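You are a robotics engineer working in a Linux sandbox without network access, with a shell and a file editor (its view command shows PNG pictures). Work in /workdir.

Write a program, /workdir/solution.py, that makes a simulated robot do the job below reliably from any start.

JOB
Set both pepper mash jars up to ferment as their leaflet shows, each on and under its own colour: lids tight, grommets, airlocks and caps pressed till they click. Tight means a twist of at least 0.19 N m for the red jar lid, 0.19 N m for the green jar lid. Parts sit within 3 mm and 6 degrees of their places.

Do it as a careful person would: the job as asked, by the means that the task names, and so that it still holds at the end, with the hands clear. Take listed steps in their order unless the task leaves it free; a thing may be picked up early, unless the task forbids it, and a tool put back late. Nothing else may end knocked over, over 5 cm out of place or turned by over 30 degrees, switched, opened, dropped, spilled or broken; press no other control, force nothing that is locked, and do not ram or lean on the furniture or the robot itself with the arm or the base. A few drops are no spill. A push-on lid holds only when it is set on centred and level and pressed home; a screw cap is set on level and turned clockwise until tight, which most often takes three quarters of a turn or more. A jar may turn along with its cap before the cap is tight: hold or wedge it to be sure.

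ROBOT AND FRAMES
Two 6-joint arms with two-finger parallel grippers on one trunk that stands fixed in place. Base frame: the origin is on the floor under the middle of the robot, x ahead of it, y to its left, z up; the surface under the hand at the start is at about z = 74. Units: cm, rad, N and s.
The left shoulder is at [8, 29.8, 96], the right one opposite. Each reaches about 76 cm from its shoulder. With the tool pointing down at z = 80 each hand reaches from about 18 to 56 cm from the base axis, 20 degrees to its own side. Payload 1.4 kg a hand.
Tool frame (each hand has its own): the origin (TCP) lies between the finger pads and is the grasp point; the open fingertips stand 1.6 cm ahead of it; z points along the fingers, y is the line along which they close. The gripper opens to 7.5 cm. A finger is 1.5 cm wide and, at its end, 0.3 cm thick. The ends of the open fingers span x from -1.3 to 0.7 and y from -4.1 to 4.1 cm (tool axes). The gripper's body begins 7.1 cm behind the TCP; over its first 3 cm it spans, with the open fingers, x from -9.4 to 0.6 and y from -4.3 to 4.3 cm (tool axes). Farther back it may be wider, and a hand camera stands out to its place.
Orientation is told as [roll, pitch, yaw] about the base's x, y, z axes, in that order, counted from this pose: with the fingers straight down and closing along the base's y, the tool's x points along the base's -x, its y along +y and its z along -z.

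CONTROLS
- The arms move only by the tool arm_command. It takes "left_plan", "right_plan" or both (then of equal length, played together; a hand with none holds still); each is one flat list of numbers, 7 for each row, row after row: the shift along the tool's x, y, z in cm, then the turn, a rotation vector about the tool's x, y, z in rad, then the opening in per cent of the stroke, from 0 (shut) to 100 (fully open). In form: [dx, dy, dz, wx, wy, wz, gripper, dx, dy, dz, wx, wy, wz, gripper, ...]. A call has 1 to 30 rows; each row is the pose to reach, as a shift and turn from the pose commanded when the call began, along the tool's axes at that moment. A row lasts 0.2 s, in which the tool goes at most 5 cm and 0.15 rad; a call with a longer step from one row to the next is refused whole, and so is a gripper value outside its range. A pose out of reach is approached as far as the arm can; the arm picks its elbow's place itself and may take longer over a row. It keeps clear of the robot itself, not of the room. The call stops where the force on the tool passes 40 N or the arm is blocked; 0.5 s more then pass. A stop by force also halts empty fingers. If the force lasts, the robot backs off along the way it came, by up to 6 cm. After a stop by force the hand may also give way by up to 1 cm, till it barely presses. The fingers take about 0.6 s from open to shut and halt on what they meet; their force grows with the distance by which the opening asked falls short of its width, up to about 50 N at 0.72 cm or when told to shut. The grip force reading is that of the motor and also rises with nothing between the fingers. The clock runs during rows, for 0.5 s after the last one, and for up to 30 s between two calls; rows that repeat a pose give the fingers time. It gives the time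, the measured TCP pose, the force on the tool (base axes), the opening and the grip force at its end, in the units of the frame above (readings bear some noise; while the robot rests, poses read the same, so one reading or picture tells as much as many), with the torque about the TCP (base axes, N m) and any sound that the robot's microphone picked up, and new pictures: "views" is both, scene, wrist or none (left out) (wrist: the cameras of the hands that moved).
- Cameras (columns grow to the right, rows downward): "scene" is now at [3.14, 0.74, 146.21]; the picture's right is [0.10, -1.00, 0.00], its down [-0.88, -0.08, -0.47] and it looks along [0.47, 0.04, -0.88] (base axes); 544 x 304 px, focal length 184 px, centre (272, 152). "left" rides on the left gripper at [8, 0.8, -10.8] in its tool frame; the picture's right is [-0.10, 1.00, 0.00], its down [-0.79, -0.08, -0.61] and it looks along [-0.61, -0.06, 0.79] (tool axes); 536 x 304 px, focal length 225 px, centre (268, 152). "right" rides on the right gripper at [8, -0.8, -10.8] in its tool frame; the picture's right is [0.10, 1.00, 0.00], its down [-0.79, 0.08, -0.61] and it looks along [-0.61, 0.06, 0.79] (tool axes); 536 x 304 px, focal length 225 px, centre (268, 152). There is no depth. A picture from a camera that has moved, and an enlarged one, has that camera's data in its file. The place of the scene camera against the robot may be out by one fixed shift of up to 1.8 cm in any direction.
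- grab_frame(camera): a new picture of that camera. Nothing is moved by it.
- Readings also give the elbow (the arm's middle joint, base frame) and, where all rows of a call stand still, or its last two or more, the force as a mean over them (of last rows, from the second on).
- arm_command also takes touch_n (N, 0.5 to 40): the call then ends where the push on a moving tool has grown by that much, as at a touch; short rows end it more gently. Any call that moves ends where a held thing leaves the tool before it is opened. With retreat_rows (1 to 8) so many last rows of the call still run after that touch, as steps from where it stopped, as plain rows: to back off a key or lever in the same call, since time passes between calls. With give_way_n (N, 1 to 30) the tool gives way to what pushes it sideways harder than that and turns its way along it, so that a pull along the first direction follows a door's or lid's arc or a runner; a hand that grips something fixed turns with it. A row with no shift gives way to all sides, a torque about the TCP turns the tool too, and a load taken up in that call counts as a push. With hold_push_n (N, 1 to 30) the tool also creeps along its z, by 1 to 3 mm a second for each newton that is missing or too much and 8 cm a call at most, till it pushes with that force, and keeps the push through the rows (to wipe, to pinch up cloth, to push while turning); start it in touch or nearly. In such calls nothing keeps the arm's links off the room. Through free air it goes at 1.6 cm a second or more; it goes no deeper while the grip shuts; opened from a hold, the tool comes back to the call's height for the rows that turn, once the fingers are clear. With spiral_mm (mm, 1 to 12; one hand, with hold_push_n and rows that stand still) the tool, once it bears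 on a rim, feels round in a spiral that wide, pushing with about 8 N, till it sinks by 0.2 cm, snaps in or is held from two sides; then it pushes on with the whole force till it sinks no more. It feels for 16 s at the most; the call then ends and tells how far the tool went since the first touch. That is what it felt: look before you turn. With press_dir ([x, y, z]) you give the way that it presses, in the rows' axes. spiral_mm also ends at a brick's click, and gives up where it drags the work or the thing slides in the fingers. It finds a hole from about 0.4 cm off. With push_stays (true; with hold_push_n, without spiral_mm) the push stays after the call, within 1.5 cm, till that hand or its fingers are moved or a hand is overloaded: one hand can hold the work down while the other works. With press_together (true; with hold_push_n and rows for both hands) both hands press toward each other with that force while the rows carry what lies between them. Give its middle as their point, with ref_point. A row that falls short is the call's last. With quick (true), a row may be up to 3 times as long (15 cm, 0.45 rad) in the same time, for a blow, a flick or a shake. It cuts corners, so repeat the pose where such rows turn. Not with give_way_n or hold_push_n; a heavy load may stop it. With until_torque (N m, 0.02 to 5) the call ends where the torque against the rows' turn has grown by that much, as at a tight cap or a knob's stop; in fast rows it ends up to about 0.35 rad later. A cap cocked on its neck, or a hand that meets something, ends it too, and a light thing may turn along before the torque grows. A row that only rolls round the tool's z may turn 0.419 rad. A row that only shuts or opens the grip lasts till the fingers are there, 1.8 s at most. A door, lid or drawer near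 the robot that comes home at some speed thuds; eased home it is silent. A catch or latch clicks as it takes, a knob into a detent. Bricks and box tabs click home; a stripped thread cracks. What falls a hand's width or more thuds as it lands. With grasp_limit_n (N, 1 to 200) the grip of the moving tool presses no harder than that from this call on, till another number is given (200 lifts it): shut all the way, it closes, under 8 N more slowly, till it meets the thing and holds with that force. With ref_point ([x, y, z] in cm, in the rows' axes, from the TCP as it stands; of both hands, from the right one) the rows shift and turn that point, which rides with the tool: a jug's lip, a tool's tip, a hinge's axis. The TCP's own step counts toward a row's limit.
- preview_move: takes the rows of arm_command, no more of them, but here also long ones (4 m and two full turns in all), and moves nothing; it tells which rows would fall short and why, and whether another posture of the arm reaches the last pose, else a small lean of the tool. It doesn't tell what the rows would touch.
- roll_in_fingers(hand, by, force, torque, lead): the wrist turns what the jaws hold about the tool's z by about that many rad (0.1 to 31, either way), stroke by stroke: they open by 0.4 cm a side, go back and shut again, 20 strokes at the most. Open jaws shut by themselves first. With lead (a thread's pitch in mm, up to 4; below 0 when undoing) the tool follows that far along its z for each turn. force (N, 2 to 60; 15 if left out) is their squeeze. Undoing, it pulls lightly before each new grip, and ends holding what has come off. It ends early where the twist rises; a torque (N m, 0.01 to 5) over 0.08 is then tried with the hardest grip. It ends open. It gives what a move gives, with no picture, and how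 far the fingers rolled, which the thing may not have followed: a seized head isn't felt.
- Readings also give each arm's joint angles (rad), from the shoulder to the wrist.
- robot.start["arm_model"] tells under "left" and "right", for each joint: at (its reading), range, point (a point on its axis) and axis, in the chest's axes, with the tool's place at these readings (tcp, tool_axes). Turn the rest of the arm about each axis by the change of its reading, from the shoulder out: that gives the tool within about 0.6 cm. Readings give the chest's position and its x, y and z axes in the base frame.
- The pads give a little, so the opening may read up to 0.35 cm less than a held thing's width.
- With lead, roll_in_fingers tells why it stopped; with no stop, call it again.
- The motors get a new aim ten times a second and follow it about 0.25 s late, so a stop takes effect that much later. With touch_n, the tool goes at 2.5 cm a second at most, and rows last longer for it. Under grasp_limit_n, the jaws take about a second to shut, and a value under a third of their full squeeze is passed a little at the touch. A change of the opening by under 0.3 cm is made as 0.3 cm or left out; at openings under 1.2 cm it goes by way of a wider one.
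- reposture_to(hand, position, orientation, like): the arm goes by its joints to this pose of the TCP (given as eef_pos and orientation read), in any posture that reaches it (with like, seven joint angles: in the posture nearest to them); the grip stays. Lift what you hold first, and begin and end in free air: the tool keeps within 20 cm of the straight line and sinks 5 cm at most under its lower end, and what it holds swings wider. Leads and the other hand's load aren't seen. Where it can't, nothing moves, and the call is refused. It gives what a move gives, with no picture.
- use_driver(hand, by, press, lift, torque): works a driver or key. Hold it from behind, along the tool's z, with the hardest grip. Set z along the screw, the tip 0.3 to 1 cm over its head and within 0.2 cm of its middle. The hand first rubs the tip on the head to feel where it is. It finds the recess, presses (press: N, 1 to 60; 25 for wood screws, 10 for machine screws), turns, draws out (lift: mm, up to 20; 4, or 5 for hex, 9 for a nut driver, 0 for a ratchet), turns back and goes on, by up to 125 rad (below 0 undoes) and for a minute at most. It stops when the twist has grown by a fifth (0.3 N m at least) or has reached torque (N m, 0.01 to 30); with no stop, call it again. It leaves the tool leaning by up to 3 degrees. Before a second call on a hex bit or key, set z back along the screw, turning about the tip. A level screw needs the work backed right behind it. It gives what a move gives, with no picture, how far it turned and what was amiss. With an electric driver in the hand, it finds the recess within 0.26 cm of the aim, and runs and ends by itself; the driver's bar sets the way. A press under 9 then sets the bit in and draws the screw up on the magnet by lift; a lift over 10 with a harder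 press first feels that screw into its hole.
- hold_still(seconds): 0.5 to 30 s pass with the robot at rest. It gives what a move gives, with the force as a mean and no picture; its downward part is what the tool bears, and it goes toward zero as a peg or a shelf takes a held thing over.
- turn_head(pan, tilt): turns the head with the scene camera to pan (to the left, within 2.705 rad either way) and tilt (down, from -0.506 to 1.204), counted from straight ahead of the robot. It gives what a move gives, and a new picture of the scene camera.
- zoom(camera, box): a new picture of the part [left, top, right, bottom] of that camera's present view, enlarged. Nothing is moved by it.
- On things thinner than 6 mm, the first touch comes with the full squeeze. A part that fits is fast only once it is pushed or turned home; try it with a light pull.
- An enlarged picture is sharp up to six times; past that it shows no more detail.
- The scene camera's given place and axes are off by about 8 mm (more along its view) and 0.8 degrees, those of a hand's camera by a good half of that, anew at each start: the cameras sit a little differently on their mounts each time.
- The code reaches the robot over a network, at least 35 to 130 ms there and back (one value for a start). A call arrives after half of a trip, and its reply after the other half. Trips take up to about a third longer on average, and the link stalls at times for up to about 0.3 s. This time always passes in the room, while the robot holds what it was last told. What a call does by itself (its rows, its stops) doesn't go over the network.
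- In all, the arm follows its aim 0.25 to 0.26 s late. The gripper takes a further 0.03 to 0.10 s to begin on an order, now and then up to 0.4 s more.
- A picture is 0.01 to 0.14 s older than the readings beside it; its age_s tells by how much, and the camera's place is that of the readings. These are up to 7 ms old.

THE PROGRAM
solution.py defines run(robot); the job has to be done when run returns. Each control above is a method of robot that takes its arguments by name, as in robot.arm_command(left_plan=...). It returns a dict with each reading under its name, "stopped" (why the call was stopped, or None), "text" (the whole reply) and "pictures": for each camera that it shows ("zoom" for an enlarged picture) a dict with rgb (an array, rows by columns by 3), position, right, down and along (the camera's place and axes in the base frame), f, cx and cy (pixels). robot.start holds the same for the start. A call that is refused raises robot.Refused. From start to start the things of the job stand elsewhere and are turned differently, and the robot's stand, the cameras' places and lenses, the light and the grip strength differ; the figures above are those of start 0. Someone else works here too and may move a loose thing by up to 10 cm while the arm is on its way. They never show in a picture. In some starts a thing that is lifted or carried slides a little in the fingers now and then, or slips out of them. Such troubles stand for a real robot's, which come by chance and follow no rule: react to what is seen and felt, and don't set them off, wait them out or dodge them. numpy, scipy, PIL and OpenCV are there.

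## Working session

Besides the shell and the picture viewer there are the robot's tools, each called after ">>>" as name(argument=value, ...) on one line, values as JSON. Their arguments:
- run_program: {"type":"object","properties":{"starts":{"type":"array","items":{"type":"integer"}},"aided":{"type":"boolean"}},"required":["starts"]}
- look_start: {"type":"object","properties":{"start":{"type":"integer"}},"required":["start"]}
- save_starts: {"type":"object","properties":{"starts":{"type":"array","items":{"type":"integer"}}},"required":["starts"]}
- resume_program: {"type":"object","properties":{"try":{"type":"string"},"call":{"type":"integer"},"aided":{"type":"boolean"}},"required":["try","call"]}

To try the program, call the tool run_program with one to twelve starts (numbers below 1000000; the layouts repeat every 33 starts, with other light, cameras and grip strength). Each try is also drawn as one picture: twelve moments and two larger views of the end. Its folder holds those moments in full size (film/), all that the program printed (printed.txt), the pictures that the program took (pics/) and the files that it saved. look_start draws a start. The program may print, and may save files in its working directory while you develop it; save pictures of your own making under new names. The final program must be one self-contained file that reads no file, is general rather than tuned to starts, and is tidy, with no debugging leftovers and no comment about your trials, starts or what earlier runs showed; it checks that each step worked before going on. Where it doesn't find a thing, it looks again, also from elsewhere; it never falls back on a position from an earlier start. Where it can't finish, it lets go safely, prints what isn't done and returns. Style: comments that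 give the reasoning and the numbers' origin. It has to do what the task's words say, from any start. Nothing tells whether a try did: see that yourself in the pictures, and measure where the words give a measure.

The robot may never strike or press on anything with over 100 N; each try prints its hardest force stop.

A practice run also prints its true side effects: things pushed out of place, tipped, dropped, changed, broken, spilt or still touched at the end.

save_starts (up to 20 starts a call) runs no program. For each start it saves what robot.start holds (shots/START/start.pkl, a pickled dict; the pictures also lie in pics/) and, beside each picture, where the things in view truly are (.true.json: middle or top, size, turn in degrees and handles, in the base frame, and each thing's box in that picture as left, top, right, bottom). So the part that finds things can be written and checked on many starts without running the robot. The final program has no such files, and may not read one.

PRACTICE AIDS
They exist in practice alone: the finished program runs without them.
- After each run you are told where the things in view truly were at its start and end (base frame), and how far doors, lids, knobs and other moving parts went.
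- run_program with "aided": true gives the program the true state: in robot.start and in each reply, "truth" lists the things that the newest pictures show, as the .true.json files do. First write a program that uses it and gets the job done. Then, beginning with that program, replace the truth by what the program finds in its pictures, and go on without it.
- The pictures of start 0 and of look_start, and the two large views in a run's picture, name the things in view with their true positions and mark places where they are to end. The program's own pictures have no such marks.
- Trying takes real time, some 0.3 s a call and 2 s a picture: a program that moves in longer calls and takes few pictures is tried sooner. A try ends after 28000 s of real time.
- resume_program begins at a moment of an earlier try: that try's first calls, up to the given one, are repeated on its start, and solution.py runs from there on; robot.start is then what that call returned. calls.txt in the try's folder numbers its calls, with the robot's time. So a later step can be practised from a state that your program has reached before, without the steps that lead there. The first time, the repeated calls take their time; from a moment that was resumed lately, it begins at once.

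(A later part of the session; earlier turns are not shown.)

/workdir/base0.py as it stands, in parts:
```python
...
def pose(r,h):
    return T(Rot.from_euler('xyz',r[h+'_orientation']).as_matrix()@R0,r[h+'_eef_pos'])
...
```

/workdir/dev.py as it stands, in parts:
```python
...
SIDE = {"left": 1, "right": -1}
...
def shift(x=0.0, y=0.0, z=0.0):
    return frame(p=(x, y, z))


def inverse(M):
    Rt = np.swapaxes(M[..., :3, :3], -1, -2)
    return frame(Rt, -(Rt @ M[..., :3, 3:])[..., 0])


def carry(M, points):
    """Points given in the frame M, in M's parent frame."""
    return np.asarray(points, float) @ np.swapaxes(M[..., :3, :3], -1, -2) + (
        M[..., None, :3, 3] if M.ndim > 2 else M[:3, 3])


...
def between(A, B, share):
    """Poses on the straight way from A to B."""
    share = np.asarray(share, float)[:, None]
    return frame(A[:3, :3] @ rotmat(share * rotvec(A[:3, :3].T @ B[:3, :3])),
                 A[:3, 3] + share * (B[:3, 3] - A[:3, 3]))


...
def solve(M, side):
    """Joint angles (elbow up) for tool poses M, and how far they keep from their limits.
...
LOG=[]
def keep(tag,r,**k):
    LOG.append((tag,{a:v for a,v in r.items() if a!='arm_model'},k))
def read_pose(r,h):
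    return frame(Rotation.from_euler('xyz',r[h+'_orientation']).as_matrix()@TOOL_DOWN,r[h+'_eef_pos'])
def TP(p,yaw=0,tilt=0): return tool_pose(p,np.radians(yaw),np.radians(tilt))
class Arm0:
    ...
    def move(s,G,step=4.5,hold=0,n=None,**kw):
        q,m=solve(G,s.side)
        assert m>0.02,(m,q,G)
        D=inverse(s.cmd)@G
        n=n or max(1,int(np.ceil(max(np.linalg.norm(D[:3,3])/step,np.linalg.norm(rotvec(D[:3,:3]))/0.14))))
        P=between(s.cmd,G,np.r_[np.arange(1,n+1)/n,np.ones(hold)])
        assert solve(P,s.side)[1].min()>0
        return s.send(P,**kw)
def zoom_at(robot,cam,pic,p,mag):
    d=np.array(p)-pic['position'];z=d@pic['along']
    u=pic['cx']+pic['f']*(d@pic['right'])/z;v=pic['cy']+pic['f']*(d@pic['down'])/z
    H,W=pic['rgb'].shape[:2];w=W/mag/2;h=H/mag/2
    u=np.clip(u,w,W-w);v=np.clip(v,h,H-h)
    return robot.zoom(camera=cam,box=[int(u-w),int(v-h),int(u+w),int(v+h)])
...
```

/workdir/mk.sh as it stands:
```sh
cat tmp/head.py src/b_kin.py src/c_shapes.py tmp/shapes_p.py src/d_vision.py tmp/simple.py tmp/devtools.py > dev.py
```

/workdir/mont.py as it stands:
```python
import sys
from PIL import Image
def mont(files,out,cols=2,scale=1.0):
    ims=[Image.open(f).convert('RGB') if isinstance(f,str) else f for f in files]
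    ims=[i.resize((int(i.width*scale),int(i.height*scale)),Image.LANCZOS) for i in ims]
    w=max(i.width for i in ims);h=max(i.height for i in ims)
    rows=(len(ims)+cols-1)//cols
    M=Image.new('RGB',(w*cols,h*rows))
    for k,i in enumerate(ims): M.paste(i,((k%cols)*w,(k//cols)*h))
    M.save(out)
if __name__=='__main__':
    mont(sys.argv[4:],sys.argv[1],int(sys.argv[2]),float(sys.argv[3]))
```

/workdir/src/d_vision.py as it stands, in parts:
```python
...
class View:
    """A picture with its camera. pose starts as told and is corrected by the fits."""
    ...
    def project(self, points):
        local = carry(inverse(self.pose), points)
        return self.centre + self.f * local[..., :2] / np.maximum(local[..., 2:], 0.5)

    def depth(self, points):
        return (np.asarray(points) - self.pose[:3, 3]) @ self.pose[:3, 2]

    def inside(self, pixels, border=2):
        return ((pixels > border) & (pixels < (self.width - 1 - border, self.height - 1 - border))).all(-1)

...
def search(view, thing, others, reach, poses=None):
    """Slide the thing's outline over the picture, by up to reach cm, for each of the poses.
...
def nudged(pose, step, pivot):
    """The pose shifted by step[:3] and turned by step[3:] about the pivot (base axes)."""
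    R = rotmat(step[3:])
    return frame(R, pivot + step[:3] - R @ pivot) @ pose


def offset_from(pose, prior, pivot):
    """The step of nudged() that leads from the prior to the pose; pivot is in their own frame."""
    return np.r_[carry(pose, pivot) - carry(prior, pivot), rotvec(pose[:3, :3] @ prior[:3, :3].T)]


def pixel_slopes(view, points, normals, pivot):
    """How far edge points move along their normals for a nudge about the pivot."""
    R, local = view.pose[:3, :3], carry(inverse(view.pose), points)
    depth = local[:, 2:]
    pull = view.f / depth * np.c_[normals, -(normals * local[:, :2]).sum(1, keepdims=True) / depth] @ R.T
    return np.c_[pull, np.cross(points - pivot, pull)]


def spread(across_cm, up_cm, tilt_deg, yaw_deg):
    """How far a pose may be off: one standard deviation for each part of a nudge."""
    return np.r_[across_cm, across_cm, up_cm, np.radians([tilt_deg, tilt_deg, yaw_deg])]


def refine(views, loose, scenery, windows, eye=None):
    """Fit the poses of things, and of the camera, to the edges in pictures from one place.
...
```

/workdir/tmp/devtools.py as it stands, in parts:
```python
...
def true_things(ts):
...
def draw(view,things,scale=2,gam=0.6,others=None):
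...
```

View /workdir/tmp/a.png

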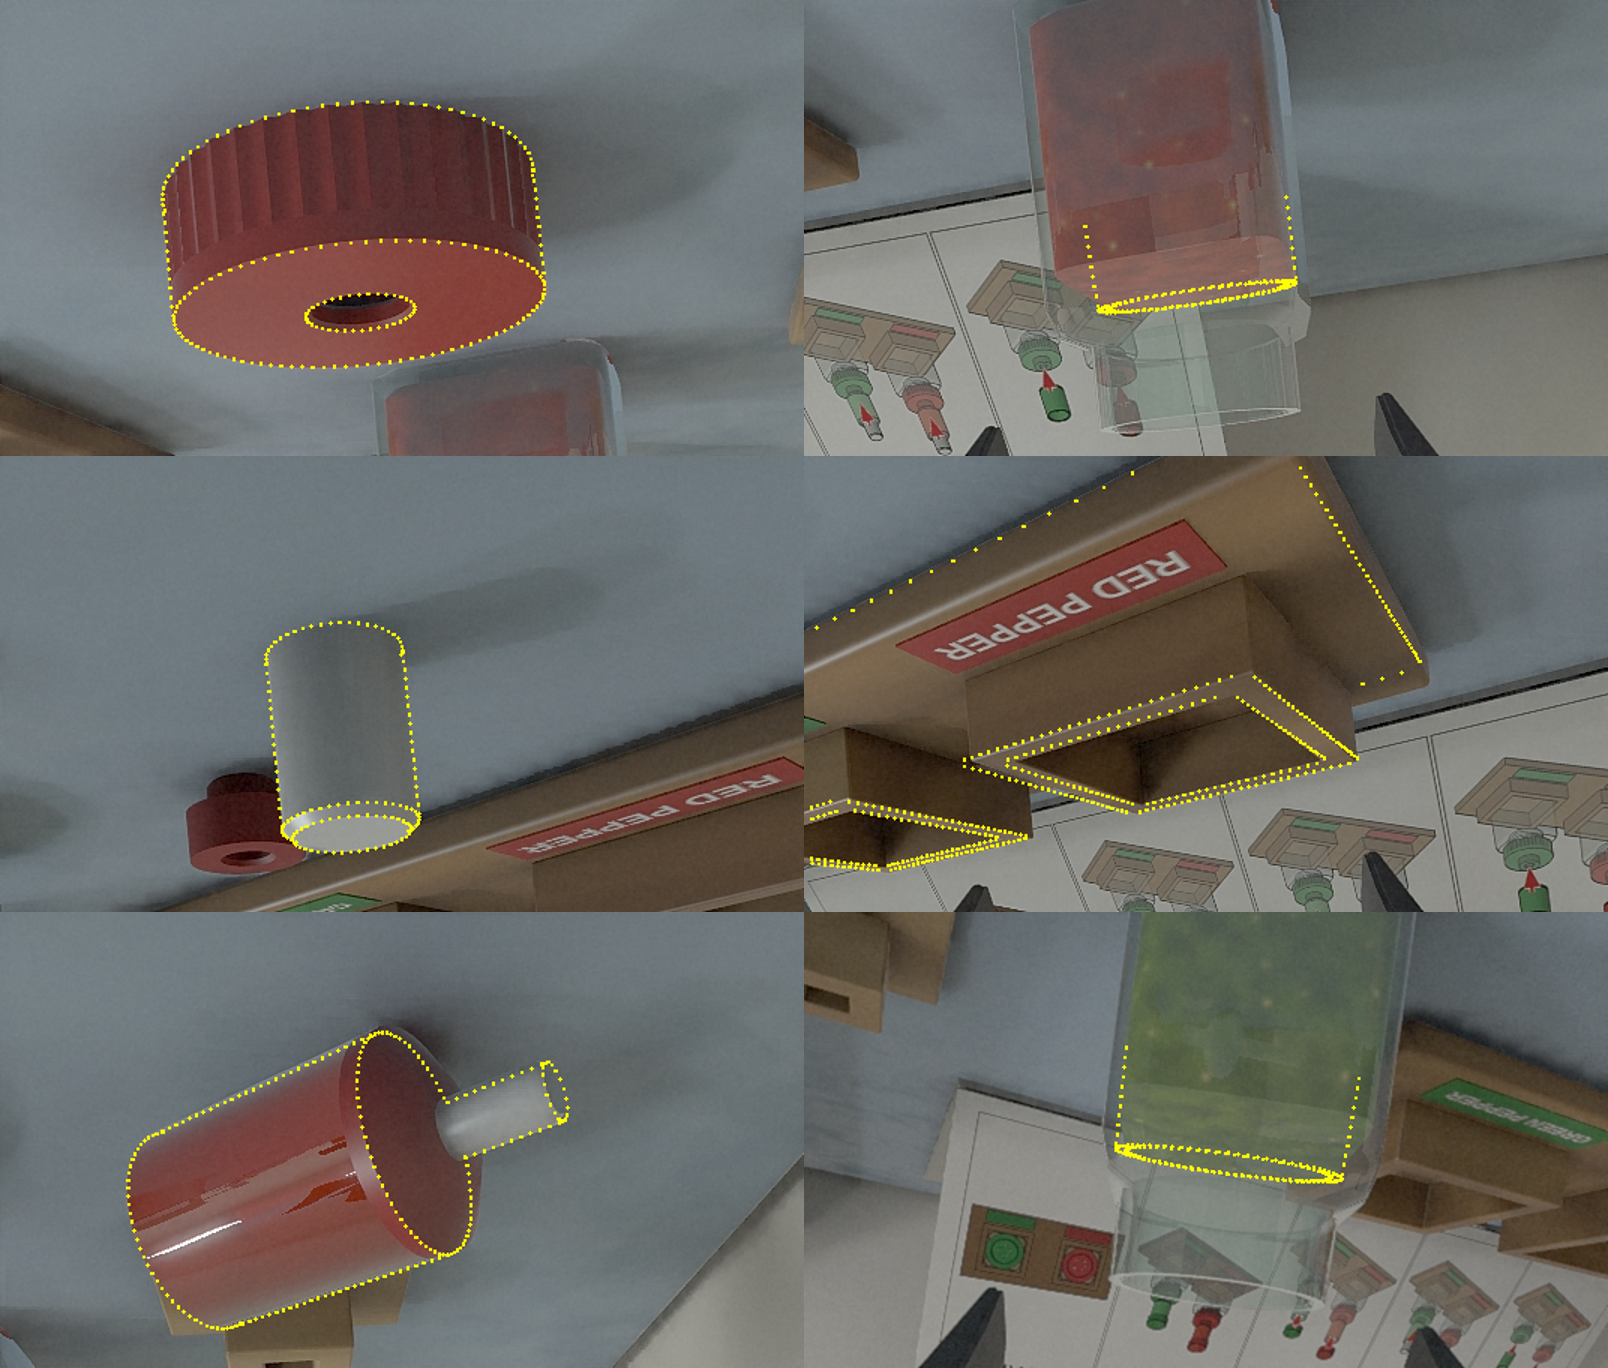

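```bash
cd /workdir; cat >> src/d_vision.py <<'E'


def align_roughly(view, landmarks, scenery, reach, eye):
    """Move the camera so that most landmarks fall where a search by reach cm finds them."""
    points, pixels, weights = [], [], []
    for thing in landmarks:
        if view.inside(view.project(thing.middle), 0) and view.depth(thing.middle) > 3:
            score, _, slide = search(view, thing, scenery, reach * max(1.0, view.depth(thing.middle) / 25))
            if score > 0.33:
                points.append(thing.middle)
                pixels.append(view.project(thing.middle) + slide)
                weights.append(score ** 2)
    if not points:
        return 0
    points, pixels = np.repeat(points, 2, 0), np.array(pixels)
    normals = np.tile(np.eye(2), (len(pixels), 1))
    prior, pivot, sigma = eye
    per_cm = view.f / view.depth(points[::2])
    for tolerance in (3.0, 2.0, 1.2, 0.8, 0.5, 0.5):
        miss = pixels - view.project(points[::2])
        agree = 1 / (1 + (np.linalg.norm(miss, axis=1) / per_cm / tolerance) ** 2) ** 2
        slopes = -pixel_slopes(view, points, normals, carry(view.pose, pivot))
        weighted = slopes * np.repeat(weights * agree / (0.2 * per_cm) ** 2, 2)[:, None]
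        step = np.linalg.solve(weighted.T @ slopes + np.diag(sigma ** -2.0),
                               weighted.T @ miss.ravel() - offset_from(view.pose, prior, pivot) / sigma ** 2)
        view.pose = nudged(view.pose, step, carry(view.pose, pivot))
    return int((agree > 0.3).sum())
E
cat >> tmp/devtools.py <<'E'
def hand_hulls(gap):
    H=[]
    for s in (-1,1):
        pts=[(0.7,1.3,.35),(-.4,1.3,.35),(0.7,-1,.9),(-2.8,-1,.9),(0.7,-4.3,2.5),(0.7,-6.5,2.9),(-6.5,-4,2.5),(-6.5,-6.5,2.9)]
        H.append(np.array([(x,s*(gap/2+y),z) for x,z,t in pts for y in (0,t)]))
    H.append(np.array([(x,y,z) for x in (.8,-10) for y in (-max(4.5,gap/2+2.9),max(4.5,gap/2+2.9)) for z in (-5.2,-8)]))
    return H
def cover(view,M,gap):
    view.cover=[cv2.convexHull(view.project(carry(M,h)).astype(np.float32))[:,0] for h in hand_hulls(gap)]
def locate(r,h,zoom=None,sig=.04):
    v=View(r['pictures'][h]);M=read_pose(r,h);cover(v,M,r[h+'_finger_gap']);vs=[v]
    if zoom is not None: z=View(zoom);cover(z,M,r[h+'_finger_gap']);vs.append(z)
    ths=true_things(r['truth']);eye=(v.told,carry(inverse(v.told),M[:3,3]),spread(1,1,4,4))
    lm=[t for t in ths if t.kind!='jar']
    n=align_roughly(v,lm,ths,3,eye)
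    for z in vs: z.pose=v.pose
    m=refine(vs,[(t,t.pose,spread(sig,.01,.05,.4)) for t in lm],ths,[.4,.3,.2,.15,.1,.05],eye=eye)
    return vs,ths,m,n,offset_from(v.pose,v.told,eye[1])
E
sh mk.sh; cat > tmp/t2.py <<'E'
from dev import *
np.set_printoptions(precision=2,suppress=True,linewidth=200)
ims=[]
for s in (1,4):
    log=pickle.load(open(f'runs/005_start{s}/log.pkl','rb'))
    for h,r in log:
        if h in SIDE:
            t0=time.time();vs,ths,m,n,e=locate(r,h);M=read_pose(r,h)
            print(s,h[0],np.delete(r[h+'_joint angles'],2),n,'%.2f'%np.median([a for a,b in m.values() if b]),e[:3],np.degrees(e[3:]),'tool',e[:3]@M[:3,:3],np.degrees(e[3:])@M[:3,:3],'%.1f'%(time.time()-t0))
            ims.append(draw(vs[0],ths,2).resize((804,456)))
mont(ims[1:4]+ims[8:9],'tmp/a.png',2,1)
E
./py tmp/t2.py
```

```text
1 l [0.2  0.39 1.61 1.15 1.58 0.2 ] 9 0.56 [-0.29  0.52  0.16] [-0.32 -1.65  2.52] tool [ 0.3   0.52 -0.16] [ 0.32 -1.63 -2.53] 0.1
1 l [0.41 0.53 1.41 0.87 1.59 0.07] 3 0.48 [-0.11  0.18  0.44] [-0.37 -0.2   2.35] tool [ 0.01  0.13 -0.47] [-0.52 -0.33 -2.3 ] 0.1
1 l [ 0.64  0.76  1.1   1.27  1.57 -0.75] 7 0.59 [-0.02  0.03  0.15] [-0.15 -1.5   2.68] tool [ 0.03 -0.02 -0.15] [-1.48 -0.41 -2.66] 0.1
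1 l [ 0.47  0.63  1.38  0.44  1.53 -0.05] 2 0.43 [-1.05 -0.2   0.68] [-0.13 -0.55  3.02] tool [ 0.19 -0.71 -1.03] [-2.05 -0.53 -2.22] 0.0
1 l [0.31 0.48 1.57 1.08 1.58 1.16] 7 0.58 [-0.32 -0.29  0.13] [ 0.63 -1.52  2.46] tool [ 0.43  0.05 -0.13] [ 0.72 -1.48 -2.46] 0.1
1 l [0.69 0.85 0.94 1.52 1.54 0.45] 9 0.64 [ 0.02  0.01 -0.03] [ 0.04 -1.61  2.41] tool [-0.02  0.01  0.02] [-0.01 -1.43 -2.53] 0.1
1 l [ 0.66 -0.59  2.2   1.5   1.61  1.05] 9 0.58 [-0.71 -0.21 -0.05] [-0.91 -1.71  2.8 ] tool [0.73 0.08 0.01] [ 1.34 -1.26 -2.86] 0.1
1 r [0.39 0.44 1.55 1.15 1.56 0.39] 9 0.70 [-0.47  0.26  0.63] [ 0.22 -1.68 -1.52] tool [ 0.47  0.27 -0.63] [-0.23 -1.7   1.5 ] 0.1
1 r [0.55 0.61 1.28 0.91 1.64 0.2 ] 6 0.64 [-0.24 -0.08  0.57] [ 0.73  0.12 -1.21] tool [ 0.05  0.01 -0.63] [-0.28 -0.13  1.38] 0.1
1 r [ 0.72  0.65  1.3   1.18  1.57 -1.02] 8 0.66 [-0.42 -0.46  0.44] [ 0.48 -1.93 -1.89] tool [ 0.38  0.48 -0.45] [ 2.01 -0.14  1.86] 0.1
1 r [0.65 0.7  1.22 0.51 1.59 0.03] 2 0.55 [-0.15 -0.13  0.11] [ 1.24 -0.06  0.11] tool [ 0.08 -0.01 -0.21] [-0.81 -0.77  0.55] 0.0
1 r [0.57 0.59 1.42 1.13 1.58 1.08] 8 0.68 [-0.3   0.62  0.5 ] [ 0.32 -1.67 -1.47] tool [ 0.56  0.39 -0.5 ] [-1.09 -1.29  1.48] 0.1
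1 r [0.76 0.89 0.88 1.52 1.54 0.51] 9 0.74 [-0.48  0.39  0.18] [ 0.58 -2.82 -1.53] tool [ 0.39  0.48 -0.15] [-0.11 -2.81  1.67] 0.1
4 l [0.16 0.38 1.63 1.13 1.58 0.16] 9 0.82 [-0.42  0.9   0.45] [ 0.99 -0.27 -0.73] tool [ 0.43  0.9  -0.45] [-1.   -0.27  0.73] 0.1
4 l [0.37 0.49 1.47 0.83 1.58 0.03] 3 0.84 [-0.52  1.13  0.26] [ 1.51 -0.43  0.23] tool [ 0.72  0.89 -0.55] [-1.55  0.1   0.32] 0.1
4 l [ 0.6   0.7   1.22  1.21  1.56 -0.78] 7 0.81 [0.81 0.46 0.57] [ 2.27 -0.37 -0.79] tool [ 0.29  0.89 -0.57] [-0.78  2.16  0.81] 0.1
4 l [ 0.44  0.59  1.45  0.41  1.51 -0.07] 0 0.55 [ 0.   -0.01  0.61] [ 1.96  0.62 -1.12] tool [-0.39 -0.01 -0.47] [-0.35  1.54  1.74] 0.0
4 l [0.26 0.46 1.62 1.06 1.58 1.12] 7 0.77 [-0.43  0.32  0.32] [ 1.13  0.46 -1.14] tool [ 0.04  0.54 -0.32] [-1.08 -0.56  1.15] 0.1
4 l [0.71 0.85 0.96 1.52 1.55 0.33] 6 0.76 [0.21 0.91 0.22] [ 1.06 -1.78 -0.88] tool [ 0.18  0.93 -0.15] [-1.78 -1.29  0.51] 0.1
4 l [ 0.39 -0.57  2.17  1.51  1.6   0.66] 12 0.81 [-0.23  0.45  0.49] [ 1.63  0.39 -0.89] tool [ 0.08  0.49 -0.49] [-1.63 -0.07  0.97] 0.1
4 r [0.47 0.5  1.46 1.18 1.57 0.46] 7 0.78 [ 0.53 -0.57 -0.65] [-2.19 -1.13  1.65] tool [-0.53 -0.58  0.65] [ 2.19 -1.12 -1.66] 0.1
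4 r [0.6  0.72 1.1  0.99 1.65 0.24] 5 0.79 [ 0.97 -0.43 -0.58] [-2.77  0.25  0.87] tool [-0.53 -0.73  0.8 ] [ 2.08  1.17 -1.67] 0.1
4 r [ 0.76  0.75  1.11  1.25  1.57 -0.97] 7 0.64 [-0.02  0.66 -0.72] [-1.67 -3.23  0.93] tool [-0.64 -0.08  0.73] [ 2.9   2.16 -1.01] 0.1
4 r [0.7  0.81 1.04 0.59 1.62 0.06] 2 0.75 [ 1.03 -0.04 -0.01] [-4.24 -0.26  1.47] tool [-0.62 -0.63  0.54] [ 1.79  2.26 -3.44] 0.0
4 r [0.62 0.68 1.28 1.18 1.58 1.14] 7 0.65 [ 0.19 -0.72 -0.94] [-2.72 -1.68  2.01] tool [-0.51 -0.53  0.95] [ 1.53 -2.81 -2.  ] 0.1
4 r [0.76 0.94 0.78 1.52 1.54 0.69] 11 0.75 [ 1.04 -0.61 -1.18] [-2.04 -1.29  1.9 ] tool [-1.12 -0.63  1.09] [ 2.29 -1.23 -1.62] 0.1
```

View /workdir/tmp/a.png

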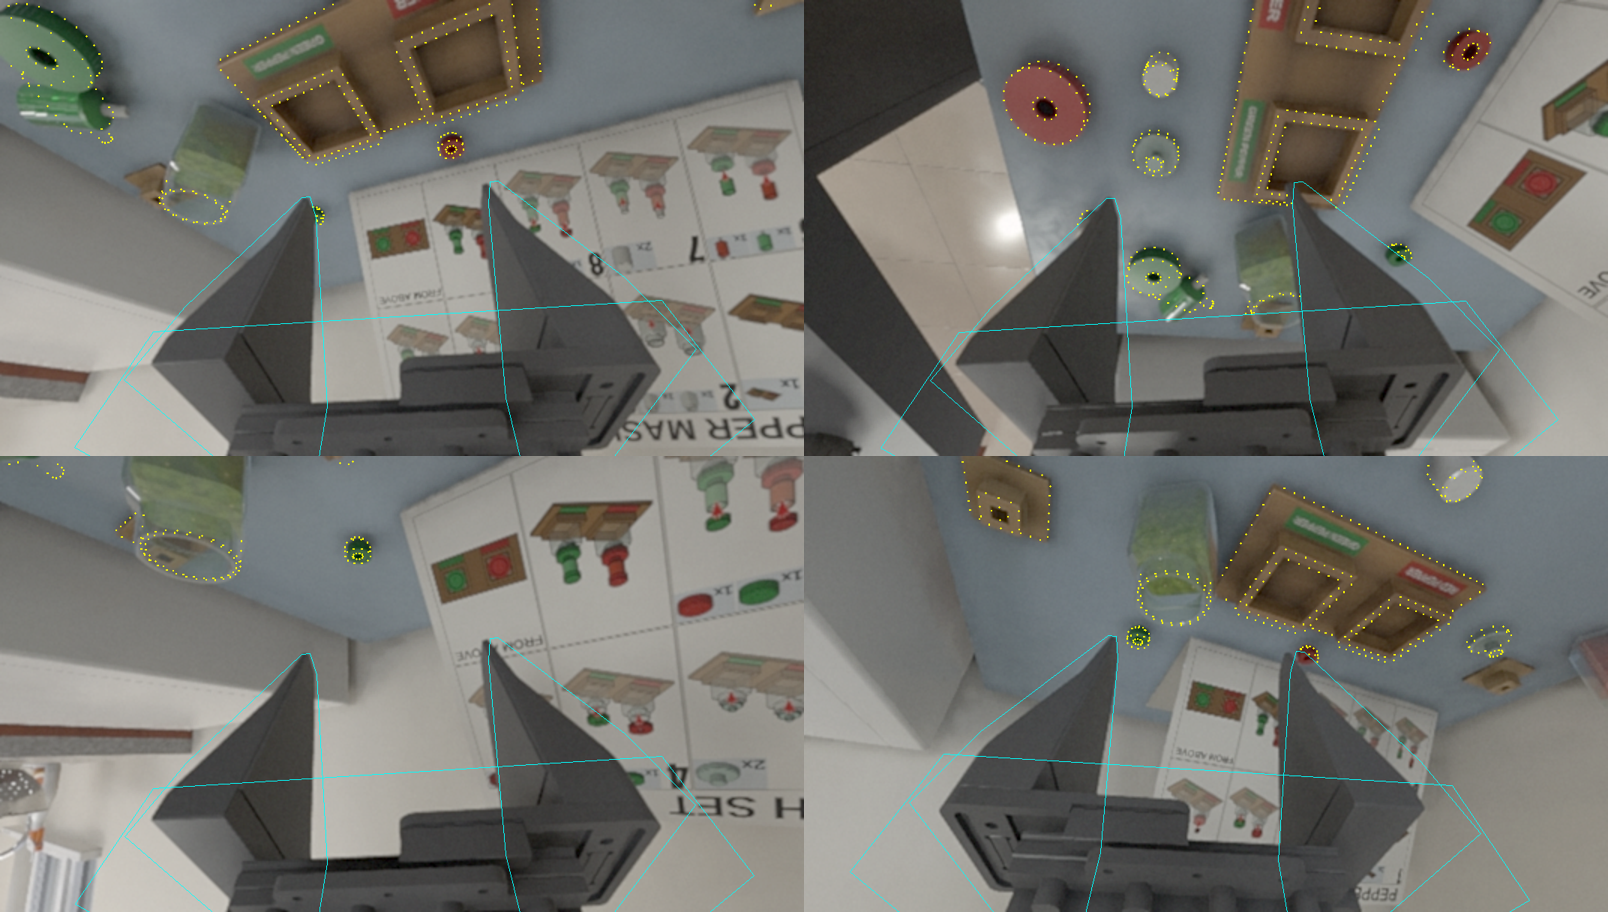

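```bash
cd /workdir
cat dev.py | grep -v "^from mont" > solution.py; cat >> solution.py <<'E'
def tiles(robot):
    r=robot.turn_head(pan=0.13,tilt=0.98);keep('head',r)
    v=View(r['pictures']['scene'])
    P=v.project(np.array([[x,y,z] for x in (22,84) for y in (-34,56) for z in (74,82)]))
    lo=P.min(0).astype(int);hi=P.max(0).astype(int)
    mag=4;w,h=544//mag,304//mag
    nx=int(np.ceil((hi[0]-lo[0])/w));ny=int(np.ceil((hi[1]-lo[1])/h))
    for j in range(ny):
        for i in range(nx):
            u=int(np.clip((lo[0]+hi[0])//2-nx*w//2+i*w,0,544-w));vv=int(np.clip((lo[1]+hi[1])//2-ny*h//2+j*h,0,304-h))
            keep('tile',robot.zoom(camera='scene',box=[u,vv,u+w,vv+h]))
    return r
def run(robot):
    L=Arm0(robot,'left');R=Arm0(robot,'right')
    keep('start',robot.start)
    park={L:TP([24,31,113],0,38),R:TP([24,-33,113],0,38)}
    for A in (L,R): A.move(park[A])
    r=tiles(robot)
    ths=true_things(r['truth']);rng=np.random.default_rng(int(r['left_eef_pos'][0]*100+ths[0].pose[0,3]*10))
    ymax=max(t.pose[1,3] for t in ths if t.kind=='rack')
    for A in (L,R):
        mine=sorted([t for t in ths if (t.pose[1,3]>ymax-30)==(A is L)],key=lambda t:t.pose[1,3]*A.side)
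        A.move(TP([34,20*A.side,96],0,15))
        for t in mine:
            for tries in range(200):
                tilt=rng.choice([0,10,20,35,45]);az=np.degrees(np.arctan2(t.pose[1,3]-30*A.side,t.pose[0,3]-6))+rng.uniform(-60,60)
                d=max(0,tilt-15)*.25*(t.kind!='jar')+rng.uniform(0,1)+tries*.03
                p=t.middle-d*np.array([np.cos(np.radians(az)),np.sin(np.radians(az)),0]);p[2]=88+(t.kind=='jar')
                G=TP(p,az,tilt);q,m=solve(G,A.side)
                pts=carry(G,[[0,0,0],[8,0,-11],[-9,0,-6],[-4.4,0,-17]])
                if m>.15 and pts[:,1].max()<ymax+1 and pts[:,1].min()>ymax-59 and pts[:,0].max()<ymax*0+62 and solve(between(A.cmd,G,np.linspace(0,1,12)),A.side)[1].min()>.03: break
            else: continue
            r=A.move(G,views='wrist',hold=1,tag='view')
            mag=float(np.clip(120/(225/np.linalg.norm(t.middle-r['pictures'][A.h]['position'])*(t.shape.size+1.3)),1.5,5))
            keep('zoom',zoom_at(robot,A.h,r['pictures'][A.h],t.middle,mag),name=t.name)
        A.move(TP([34,20*A.side,96],0,15),views='wrist',tag='view0')
        for d in ((0,0,3),(0,0,-3),(3,0,0),(-3,0,0),(0,3,0),(0,-3,0)):
            G=TP([34,20*A.side,96],0,15)
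            A.move(shift(*d)@G);A.move(G,views='wrist',hold=1,tag='view0')
        A.move(park[A])
    pickle.dump(LOG,open('log.pkl','wb'))
E
```

```text
(no output)
```

>>> run_program(starts=[6,7,8,9,11,13], aided=true)

```text
start 6: the program crashed; ended at 6 s after 12 calls; force stops 0; side effects: none; picture: runs/009_start6/film.png
truly, at the start (base frame, cm): jar stand middle [46.5, 4.0, 75.6], turned -91.0 degrees; red mash jar middle [62.2, 33.5, 78.6], turned -138.0 degrees; glass weight middle [30.6, 20.4, 75.1], turned -32.0 degrees; white airlock bell middle [41.4, 30.9, 75.5], turned -93.0 degrees; green mash jar middle [68.7, -22.1, 78.6], turned -65.0 degrees; glass weight middle [29.1, 1.7, 75.1], turned 81.0 degrees; white airlock bell middle [32.7, -25.6, 75.5], turned 127.0 degrees; red jar lid middle [39.6, 25.2, 74.9], turned -4.0 degrees; red grommet middle [32.9, 26.1, 74.8], turned 180.0 degrees; red airlock middle [48.4, 24.3, 75.7], turned -115.0 degrees; red airlock cap middle [33.9, 8.1, 74.8], turned 71.0 degrees; green jar lid middle [41.5, -12.7, 74.9], turned -163.0 degrees; green grommet middle [30.2, -4.9, 74.8], turned 69.0 degrees; green airlock middle [52.8, -29.8, 75.7], turned -45.0 degrees; green airlock cap middle [29.6, -15.4, 74.8], turned 20.0 degrees; airlock rack middle [49.0, 33.5, 75.2], turned -90.0 degrees
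truly, at the end (base frame, cm): jar stand middle [46.5, 4.0, 75.6], turned -91.0 degrees; red mash jar middle [62.2, 33.5, 78.6], turned -138.0 degrees; glass weight middle [30.6, 20.4, 75.1], turned -32.0 degrees; white airlock bell middle [41.4, 30.9, 75.5], turned -93.0 degrees; green mash jar middle [68.7, -22.1, 78.6], turned -65.0 degrees; glass weight middle [29.1, 1.7, 75.1], turned 81.0 degrees; white airlock bell middle [32.7, -25.6, 75.5], turned 127.0 degrees; red jar lid middle [39.6, 25.2, 74.9], turned -4.0 degrees; red grommet middle [32.9, 26.1, 74.8], turned 180.0 degrees; red airlock middle [48.4, 24.3, 75.7], turned -115.0 degrees; red airlock cap middle [33.9, 8.1, 74.8], turned 71.0 degrees; green jar lid middle [41.5, -12.7, 74.9], turned -163.0 degrees; green grommet middle [30.2, -4.9, 74.8], turned 69.0 degrees; green airlock middle [52.8, -29.8, 75.7], turned -45.0 degrees; green airlock cap middle [29.6, -15.4, 74.8], turned 20.0 degrees
Traceback (most recent call last):
  File "solution.py", line 600, in run
    ymax=max(t.pose[1,3] for t in ths if t.kind=='rack')
ValueError: max() iterable argument is empty

start 7: the program crashed; ended at 5 s after 12 calls; force stops 0; side effects: none; picture: runs/009_start7/film.png
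truly, at the start (base frame, cm): jar stand middle [49.6, 11.2, 75.6], turned -92.0 degrees; red mash jar middle [37.4, 41.8, 78.6], turned -160.0 degrees; glass weight middle [46.5, 29.8, 75.1], turned 62.0 degrees; white airlock bell middle [51.5, 45.2, 75.5], turned 78.0 degrees; green mash jar middle [51.1, -7.6, 78.6], turned 167.0 degrees; glass weight middle [31.8, -18.8, 75.1], turned -76.0 degrees; white airlock bell middle [48.0, -18.4, 75.5], turned -104.0 degrees; red jar lid middle [37.7, 7.7, 74.9], turned 180.0 degrees; red grommet middle [61.4, 31.5, 74.8], turned 104.0 degrees; red airlock middle [61.2, 23.3, 75.7], turned 96.0 degrees; red airlock cap middle [37.2, 15.1, 74.8], turned -58.0 degrees; green jar lid middle [32.0, -8.0, 74.9], turned -72.0 degrees; green grommet middle [29.9, 11.0, 74.8], turned 167.0 degrees; green airlock middle [38.7, -2.5, 75.7], turned 90.0 degrees; green airlock cap middle [40.4, -12.5, 74.8], turned -73.0 degrees; airlock rack middle [54.0, 38.5, 75.2], turned -90.0 degrees
truly, at the end (base frame, cm): jar stand middle [49.6, 11.2, 75.6], turned -92.0 degrees; red mash jar middle [37.4, 41.8, 78.6], turned -160.0 degrees; glass weight middle [46.5, 29.8, 75.1], turned 62.0 degrees; white airlock bell middle [51.5, 45.2, 75.5], turned 78.0 degrees; green mash jar middle [51.1, -7.6, 78.6], turned 167.0 degrees; glass weight middle [31.8, -18.8, 75.1], turned -76.0 degrees; white airlock bell middle [48.0, -18.4, 75.5], turned -104.0 degrees; red jar lid middle [37.7, 7.7, 74.9], turned 180.0 degrees; red grommet middle [61.4, 31.5, 74.8], turned 104.0 degrees; red airlock middle [61.2, 23.3, 75.7], turned 96.0 degrees; red airlock cap middle [37.2, 15.1, 74.8], turned -58.0 degrees; green jar lid middle [32.0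, -8.0, 74.9], turned -72.0 degrees; green grommet middle [29.9, 11.0, 74.8], turned 167.0 degrees; green airlock middle [38.7, -2.5, 75.7], turned 90.0 degrees; green airlock cap middle [40.4, -12.5, 74.8], turned -73.0 degrees
Traceback (most recent call last):
  File "solution.py", line 600, in run
    ymax=max(t.pose[1,3] for t in ths if t.kind=='rack')
ValueError: max() iterable argument is empty

start 8: the program crashed; ended at 6 s after 12 calls; force stops 0; side effects: none; picture: runs/009_start8/film.png
truly, at the start (base frame, cm): jar stand middle [50.1, 7.0, 75.6], turned -49.0 degrees; red mash jar middle [49.9, 25.0, 78.6], turned 153.0 degrees; glass weight middle [31.8, 20.1, 75.1], turned -95.0 degrees; white airlock bell middle [40.7, 38.7, 75.5], turned 18.0 degrees; green mash jar middle [53.4, -14.9, 78.6], turned 34.0 degrees; glass weight middle [31.3, 3.0, 75.1], turned -101.0 degrees; white airlock bell middle [44.6, -19.2, 75.5], turned 152.0 degrees; red jar lid middle [39.4, 26.5, 74.9], turned 23.0 degrees; red grommet middle [69.9, 31.0, 74.8], turned 67.0 degrees; red airlock middle [58.6, 29.7, 75.7], turned -97.0 degrees; red airlock cap middle [35.1, 35.2, 74.8], turned -92.0 degrees; green jar lid middle [38.7, -10.9, 74.9], turned 79.0 degrees; green grommet middle [28.7, -5.0, 74.8], turned 117.0 degrees; green airlock middle [62.9, -28.4, 75.7], turned 109.0 degrees; green airlock cap middle [38.8, -22.1, 74.8], turned -178.0 degrees; airlock rack middle [53.9, 33.5, 75.2], turned -91.0 degrees
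truly, at the end (base frame, cm): jar stand middle [50.1, 7.0, 75.6], turned -49.0 degrees; red mash jar middle [49.9, 25.0, 78.6], turned 153.0 degrees; glass weight middle [31.8, 20.1, 75.1], turned -95.0 degrees; white airlock bell middle [40.7, 38.7, 75.5], turned 18.0 degrees; green mash jar middle [53.4, -14.9, 78.6], turned 34.0 degrees; glass weight middle [31.3, 3.0, 75.1], turned -101.0 degrees; white airlock bell middle [44.6, -19.2, 75.5], turned 152.0 degrees; red jar lid middle [39.4, 26.5, 74.9], turned 23.0 degrees; red grommet middle [69.9, 31.0, 74.8], turned 67.0 degrees; red airlock middle [58.6, 29.7, 75.7], turned -97.0 degrees; red airlock cap middle [35.1, 35.2, 74.8], turned -92.0 degrees; green jar lid middle [38.7, -10.9, 74.9], turned 79.0 degrees; green grommet middle [28.7, -5.0, 74.8], turned 117.0 degrees; green airlock middle [62.9, -28.4, 75.7], turned 109.0 degrees; green airlock cap middle [38.8, -22.1, 74.8], turned -178.0 degrees
Traceback (most recent call last):
  File "solution.py", line 600, in run
    ymax=max(t.pose[1,3] for t in ths if t.kind=='rack')
ValueError: max() iterable argument is empty

start 9: the program crashed; ended at 6 s after 12 calls; force stops 0; side effects: none; picture: runs/009_start9/film.png
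truly, at the start (base frame, cm): jar stand middle [58.0, -1.9, 75.6], turned -97.0 degrees; red mash jar middle [62.7, 23.2, 78.6], turned 2.0 degrees; glass weight middle [41.3, -5.9, 75.1], turned 159.0 degrees; white airlock bell middle [36.3, 15.4, 75.5], turned -54.0 degrees; green mash jar middle [51.5, -24.5, 78.6], turned -94.0 degrees; glass weight middle [34.0, -6.4, 75.1], turned 172.0 degrees; white airlock bell middle [41.8, 3.1, 75.5], turned -79.0 degrees; red jar lid middle [45.2, 28.0, 74.9], turned 99.0 degrees; red grommet middle [36.3, 35.8, 74.8], turned -99.0 degrees; red airlock middle [78.7, 30.1, 75.7], turned -125.0 degrees; red airlock cap middle [37.1, 23.2, 74.8], turned 61.0 degrees; green jar lid middle [42.3, -20.3, 74.9], turned -71.0 degrees; green grommet middle [39.0, 10.8, 74.8], turned 85.0 degrees; green airlock middle [71.1, -22.8, 75.7], turned -6.0 degrees; green airlock cap middle [45.6, 8.4, 74.8], turned -174.0 degrees; airlock rack middle [59.0, 33.5, 75.2], turned -90.0 degrees
truly, at the end (base frame, cm): jar stand middle [58.0, -1.9, 75.6], turned -97.0 degrees; red mash jar middle [62.7, 23.2, 78.6], turned 2.0 degrees; glass weight middle [41.3, -5.9, 75.1], turned 159.0 degrees; white airlock bell middle [36.3, 15.4, 75.5], turned -54.0 degrees; green mash jar middle [51.5, -24.5, 78.6], turned -94.0 degrees; glass weight middle [34.0, -6.4, 75.1], turned 172.0 degrees; white airlock bell middle [41.8, 3.1, 75.5], turned -79.0 degrees; red jar lid middle [45.2, 28.0, 74.9], turned 99.0 degrees; red grommet middle [36.3, 35.8, 74.8], turned -99.0 degrees; red airlock middle [78.7, 30.1, 75.7], turned -125.0 degrees; red airlock cap middle [37.1, 23.2, 74.8], turned 61.0 degrees; green jar lid middle [42.3, -20.3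, 74.9], turned -71.0 degrees; green grommet middle [39.0, 10.8, 74.8], turned 85.0 degrees; green airlock middle [71.1, -22.8, 75.7], turned -6.0 degrees; green airlock cap middle [45.6, 8.4, 74.8], turned -174.0 degrees
Traceback (most recent call last):
  File "solution.py", line 600, in run
    ymax=max(t.pose[1,3] for t in ths if t.kind=='rack')
ValueError: max() iterable argument is empty

start 11: the program crashed; ended at 6 s after 12 calls; force stops 0; side effects: none; picture: runs/009_start11/film.png
truly, at the start (base frame, cm): jar stand middle [61.3, 5.5, 75.6], turned -83.0 degrees; red mash jar middle [64.6, 23.5, 78.6], turned -70.0 degrees; glass weight middle [44.6, 0.5, 75.1], turned 90.0 degrees; white airlock bell middle [56.1, 27.2, 75.5], turned -72.0 degrees; green mash jar middle [55.1, -23.4, 78.6], turned -103.0 degrees; glass weight middle [41.5, -24.9, 75.1], turned -56.0 degrees; white airlock bell middle [41.7, -17.7, 75.5], turned 11.0 degrees; red jar lid middle [43.0, 14.3, 74.9], turned 75.0 degrees; red grommet middle [41.2, -9.4, 74.8], turned -140.0 degrees; red airlock middle [45.3, 24.8, 75.7], turned -178.0 degrees; red airlock cap middle [46.9, 34.9, 74.8], turned -20.0 degrees; green jar lid middle [54.2, -14.2, 74.9], turned -52.0 degrees; green grommet middle [49.0, -6.2, 74.8], turned 74.0 degrees; green airlock middle [71.4, -19.2, 75.7], turned 38.0 degrees; green airlock cap middle [67.5, -13.7, 74.8], turned -163.0 degrees; airlock rack middle [64.0, 33.5, 75.2], turned -90.0 degrees
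truly, at the end (base frame, cm): jar stand middle [61.3, 5.5, 75.6], turned -83.0 degrees; red mash jar middle [64.6, 23.5, 78.6], turned -70.0 degrees; glass weight middle [44.6, 0.5, 75.1], turned 90.0 degrees; white airlock bell middle [56.1, 27.2, 75.5], turned -72.0 degrees; green mash jar middle [55.1, -23.4, 78.6], turned -103.0 degrees; glass weight middle [41.5, -24.9, 75.1], turned -56.0 degrees; white airlock bell middle [41.7, -17.7, 75.5], turned 11.0 degrees; red jar lid middle [43.0, 14.3, 74.9], turned 75.0 degrees; red grommet middle [41.2, -9.4, 74.8], turned -140.0 degrees; red airlock middle [45.3, 24.8, 75.7], turned -178.0 degrees; red airlock cap middle [46.9, 34.9, 74.8], turned -20.0 degrees; green jar lid middle [54.2, -14.2, 74.9], turned -52.0 degrees; green grommet middle [49.0, -6.2, 74.8], turned 74.0 degrees; green airlock middle [71.4, -19.2, 75.7], turned 38.0 degrees; green airlock cap middle [67.5, -13.7, 74.8], turned -163.0 degrees
Traceback (most recent call last):
  File "solution.py", line 600, in run
    ymax=max(t.pose[1,3] for t in ths if t.kind=='rack')
ValueError: max() iterable argument is empty

start 13: the program crashed; ended at 6 s after 12 calls; force stops 0; side effects: none; picture: runs/009_start13/film.png
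truly, at the start (base frame, cm): jar stand middle [57.9, 4.7, 75.6], turned -97.0 degrees; red mash jar middle [52.8, 22.0, 78.6], turned -11.0 degrees; glass weight middle [50.6, 36.7, 75.1], turned 22.0 degrees; white airlock bell middle [48.1, 4.6, 75.5], turned 7.0 degrees; green mash jar middle [67.7, -21.9, 78.6], turned -137.0 degrees; glass weight middle [51.4, -21.8, 75.1], turned -122.0 degrees; white airlock bell middle [60.7, -10.7, 75.5], turned 1.0 degrees; red jar lid middle [61.9, 25.5, 74.9], turned 72.0 degrees; red grommet middle [45.1, 33.0, 74.8], turned 172.0 degrees; red airlock middle [38.2, 40.6, 75.7], turned 123.0 degrees; red airlock cap middle [37.6, 28.6, 74.8], turned 135.0 degrees; green jar lid middle [43.4, 14.3, 74.9], turned 53.0 degrees; green grommet middle [38.6, -3.9, 74.8], turned 94.0 degrees; green airlock middle [41.7, -23.5, 75.7], turned 90.0 degrees; green airlock cap middle [51.9, -11.8, 74.8], turned -127.0 degrees; airlock rack middle [59.0, 33.5, 75.2], turned -90.0 degrees
truly, at the end (base frame, cm): jar stand middle [57.9, 4.7, 75.6], turned -97.0 degrees; red mash jar middle [52.8, 22.0, 78.6], turned -11.0 degrees; glass weight middle [50.6, 36.7, 75.1], turned 22.0 degrees; white airlock bell middle [48.1, 4.6, 75.5], turned 7.0 degrees; green mash jar middle [67.7, -21.9, 78.6], turned -137.0 degrees; glass weight middle [51.4, -21.8, 75.1], turned -122.0 degrees; white airlock bell middle [60.7, -10.7, 75.5], turned 1.0 degrees; red jar lid middle [61.9, 25.5, 74.9], turned 72.0 degrees; red grommet middle [45.1, 33.0, 74.8], turned 172.0 degrees; red airlock middle [38.2, 40.6, 75.7], turned 123.0 degrees; red airlock cap middle [37.6, 28.6, 74.8], turned 135.0 degrees; green jar lid middle [43.4, 14.3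, 74.9], turned 53.0 degrees; green grommet middle [38.6, -3.9, 74.8], turned 94.0 degrees; green airlock middle [41.7, -23.5, 75.7], turned 90.0 degrees; green airlock cap middle [51.9, -11.8, 74.8], turned -127.0 degrees
Traceback (most recent call last):
  File "solution.py", line 600, in run
    ymax=max(t.pose[1,3] for t in ths if t.kind=='rack')
ValueError: max() iterable argument is empty
```

```bash
cd /workdir; ls -d runs/009*
```

```text
runs/009_start11
runs/009_start13
runs/009_start6
runs/009_start7
runs/009_start8
runs/009_start9
```

```bash
cd /workdir; python3 - <<'E'
s=open('solution.py').read()
s=s.replace("ths=true_things(r['truth']);rng","ths=true_things(robot.start['truth']);rng")
s=s.replace("    for A in (L,R):\n        mine","    if ymax<0: ymax+=57\n    for A in (L,R):\n        mine")
open('solution.py','w').write(s);open('tmp/calib_prog.py','w').write(s)
E
```

```text
(no output)
```

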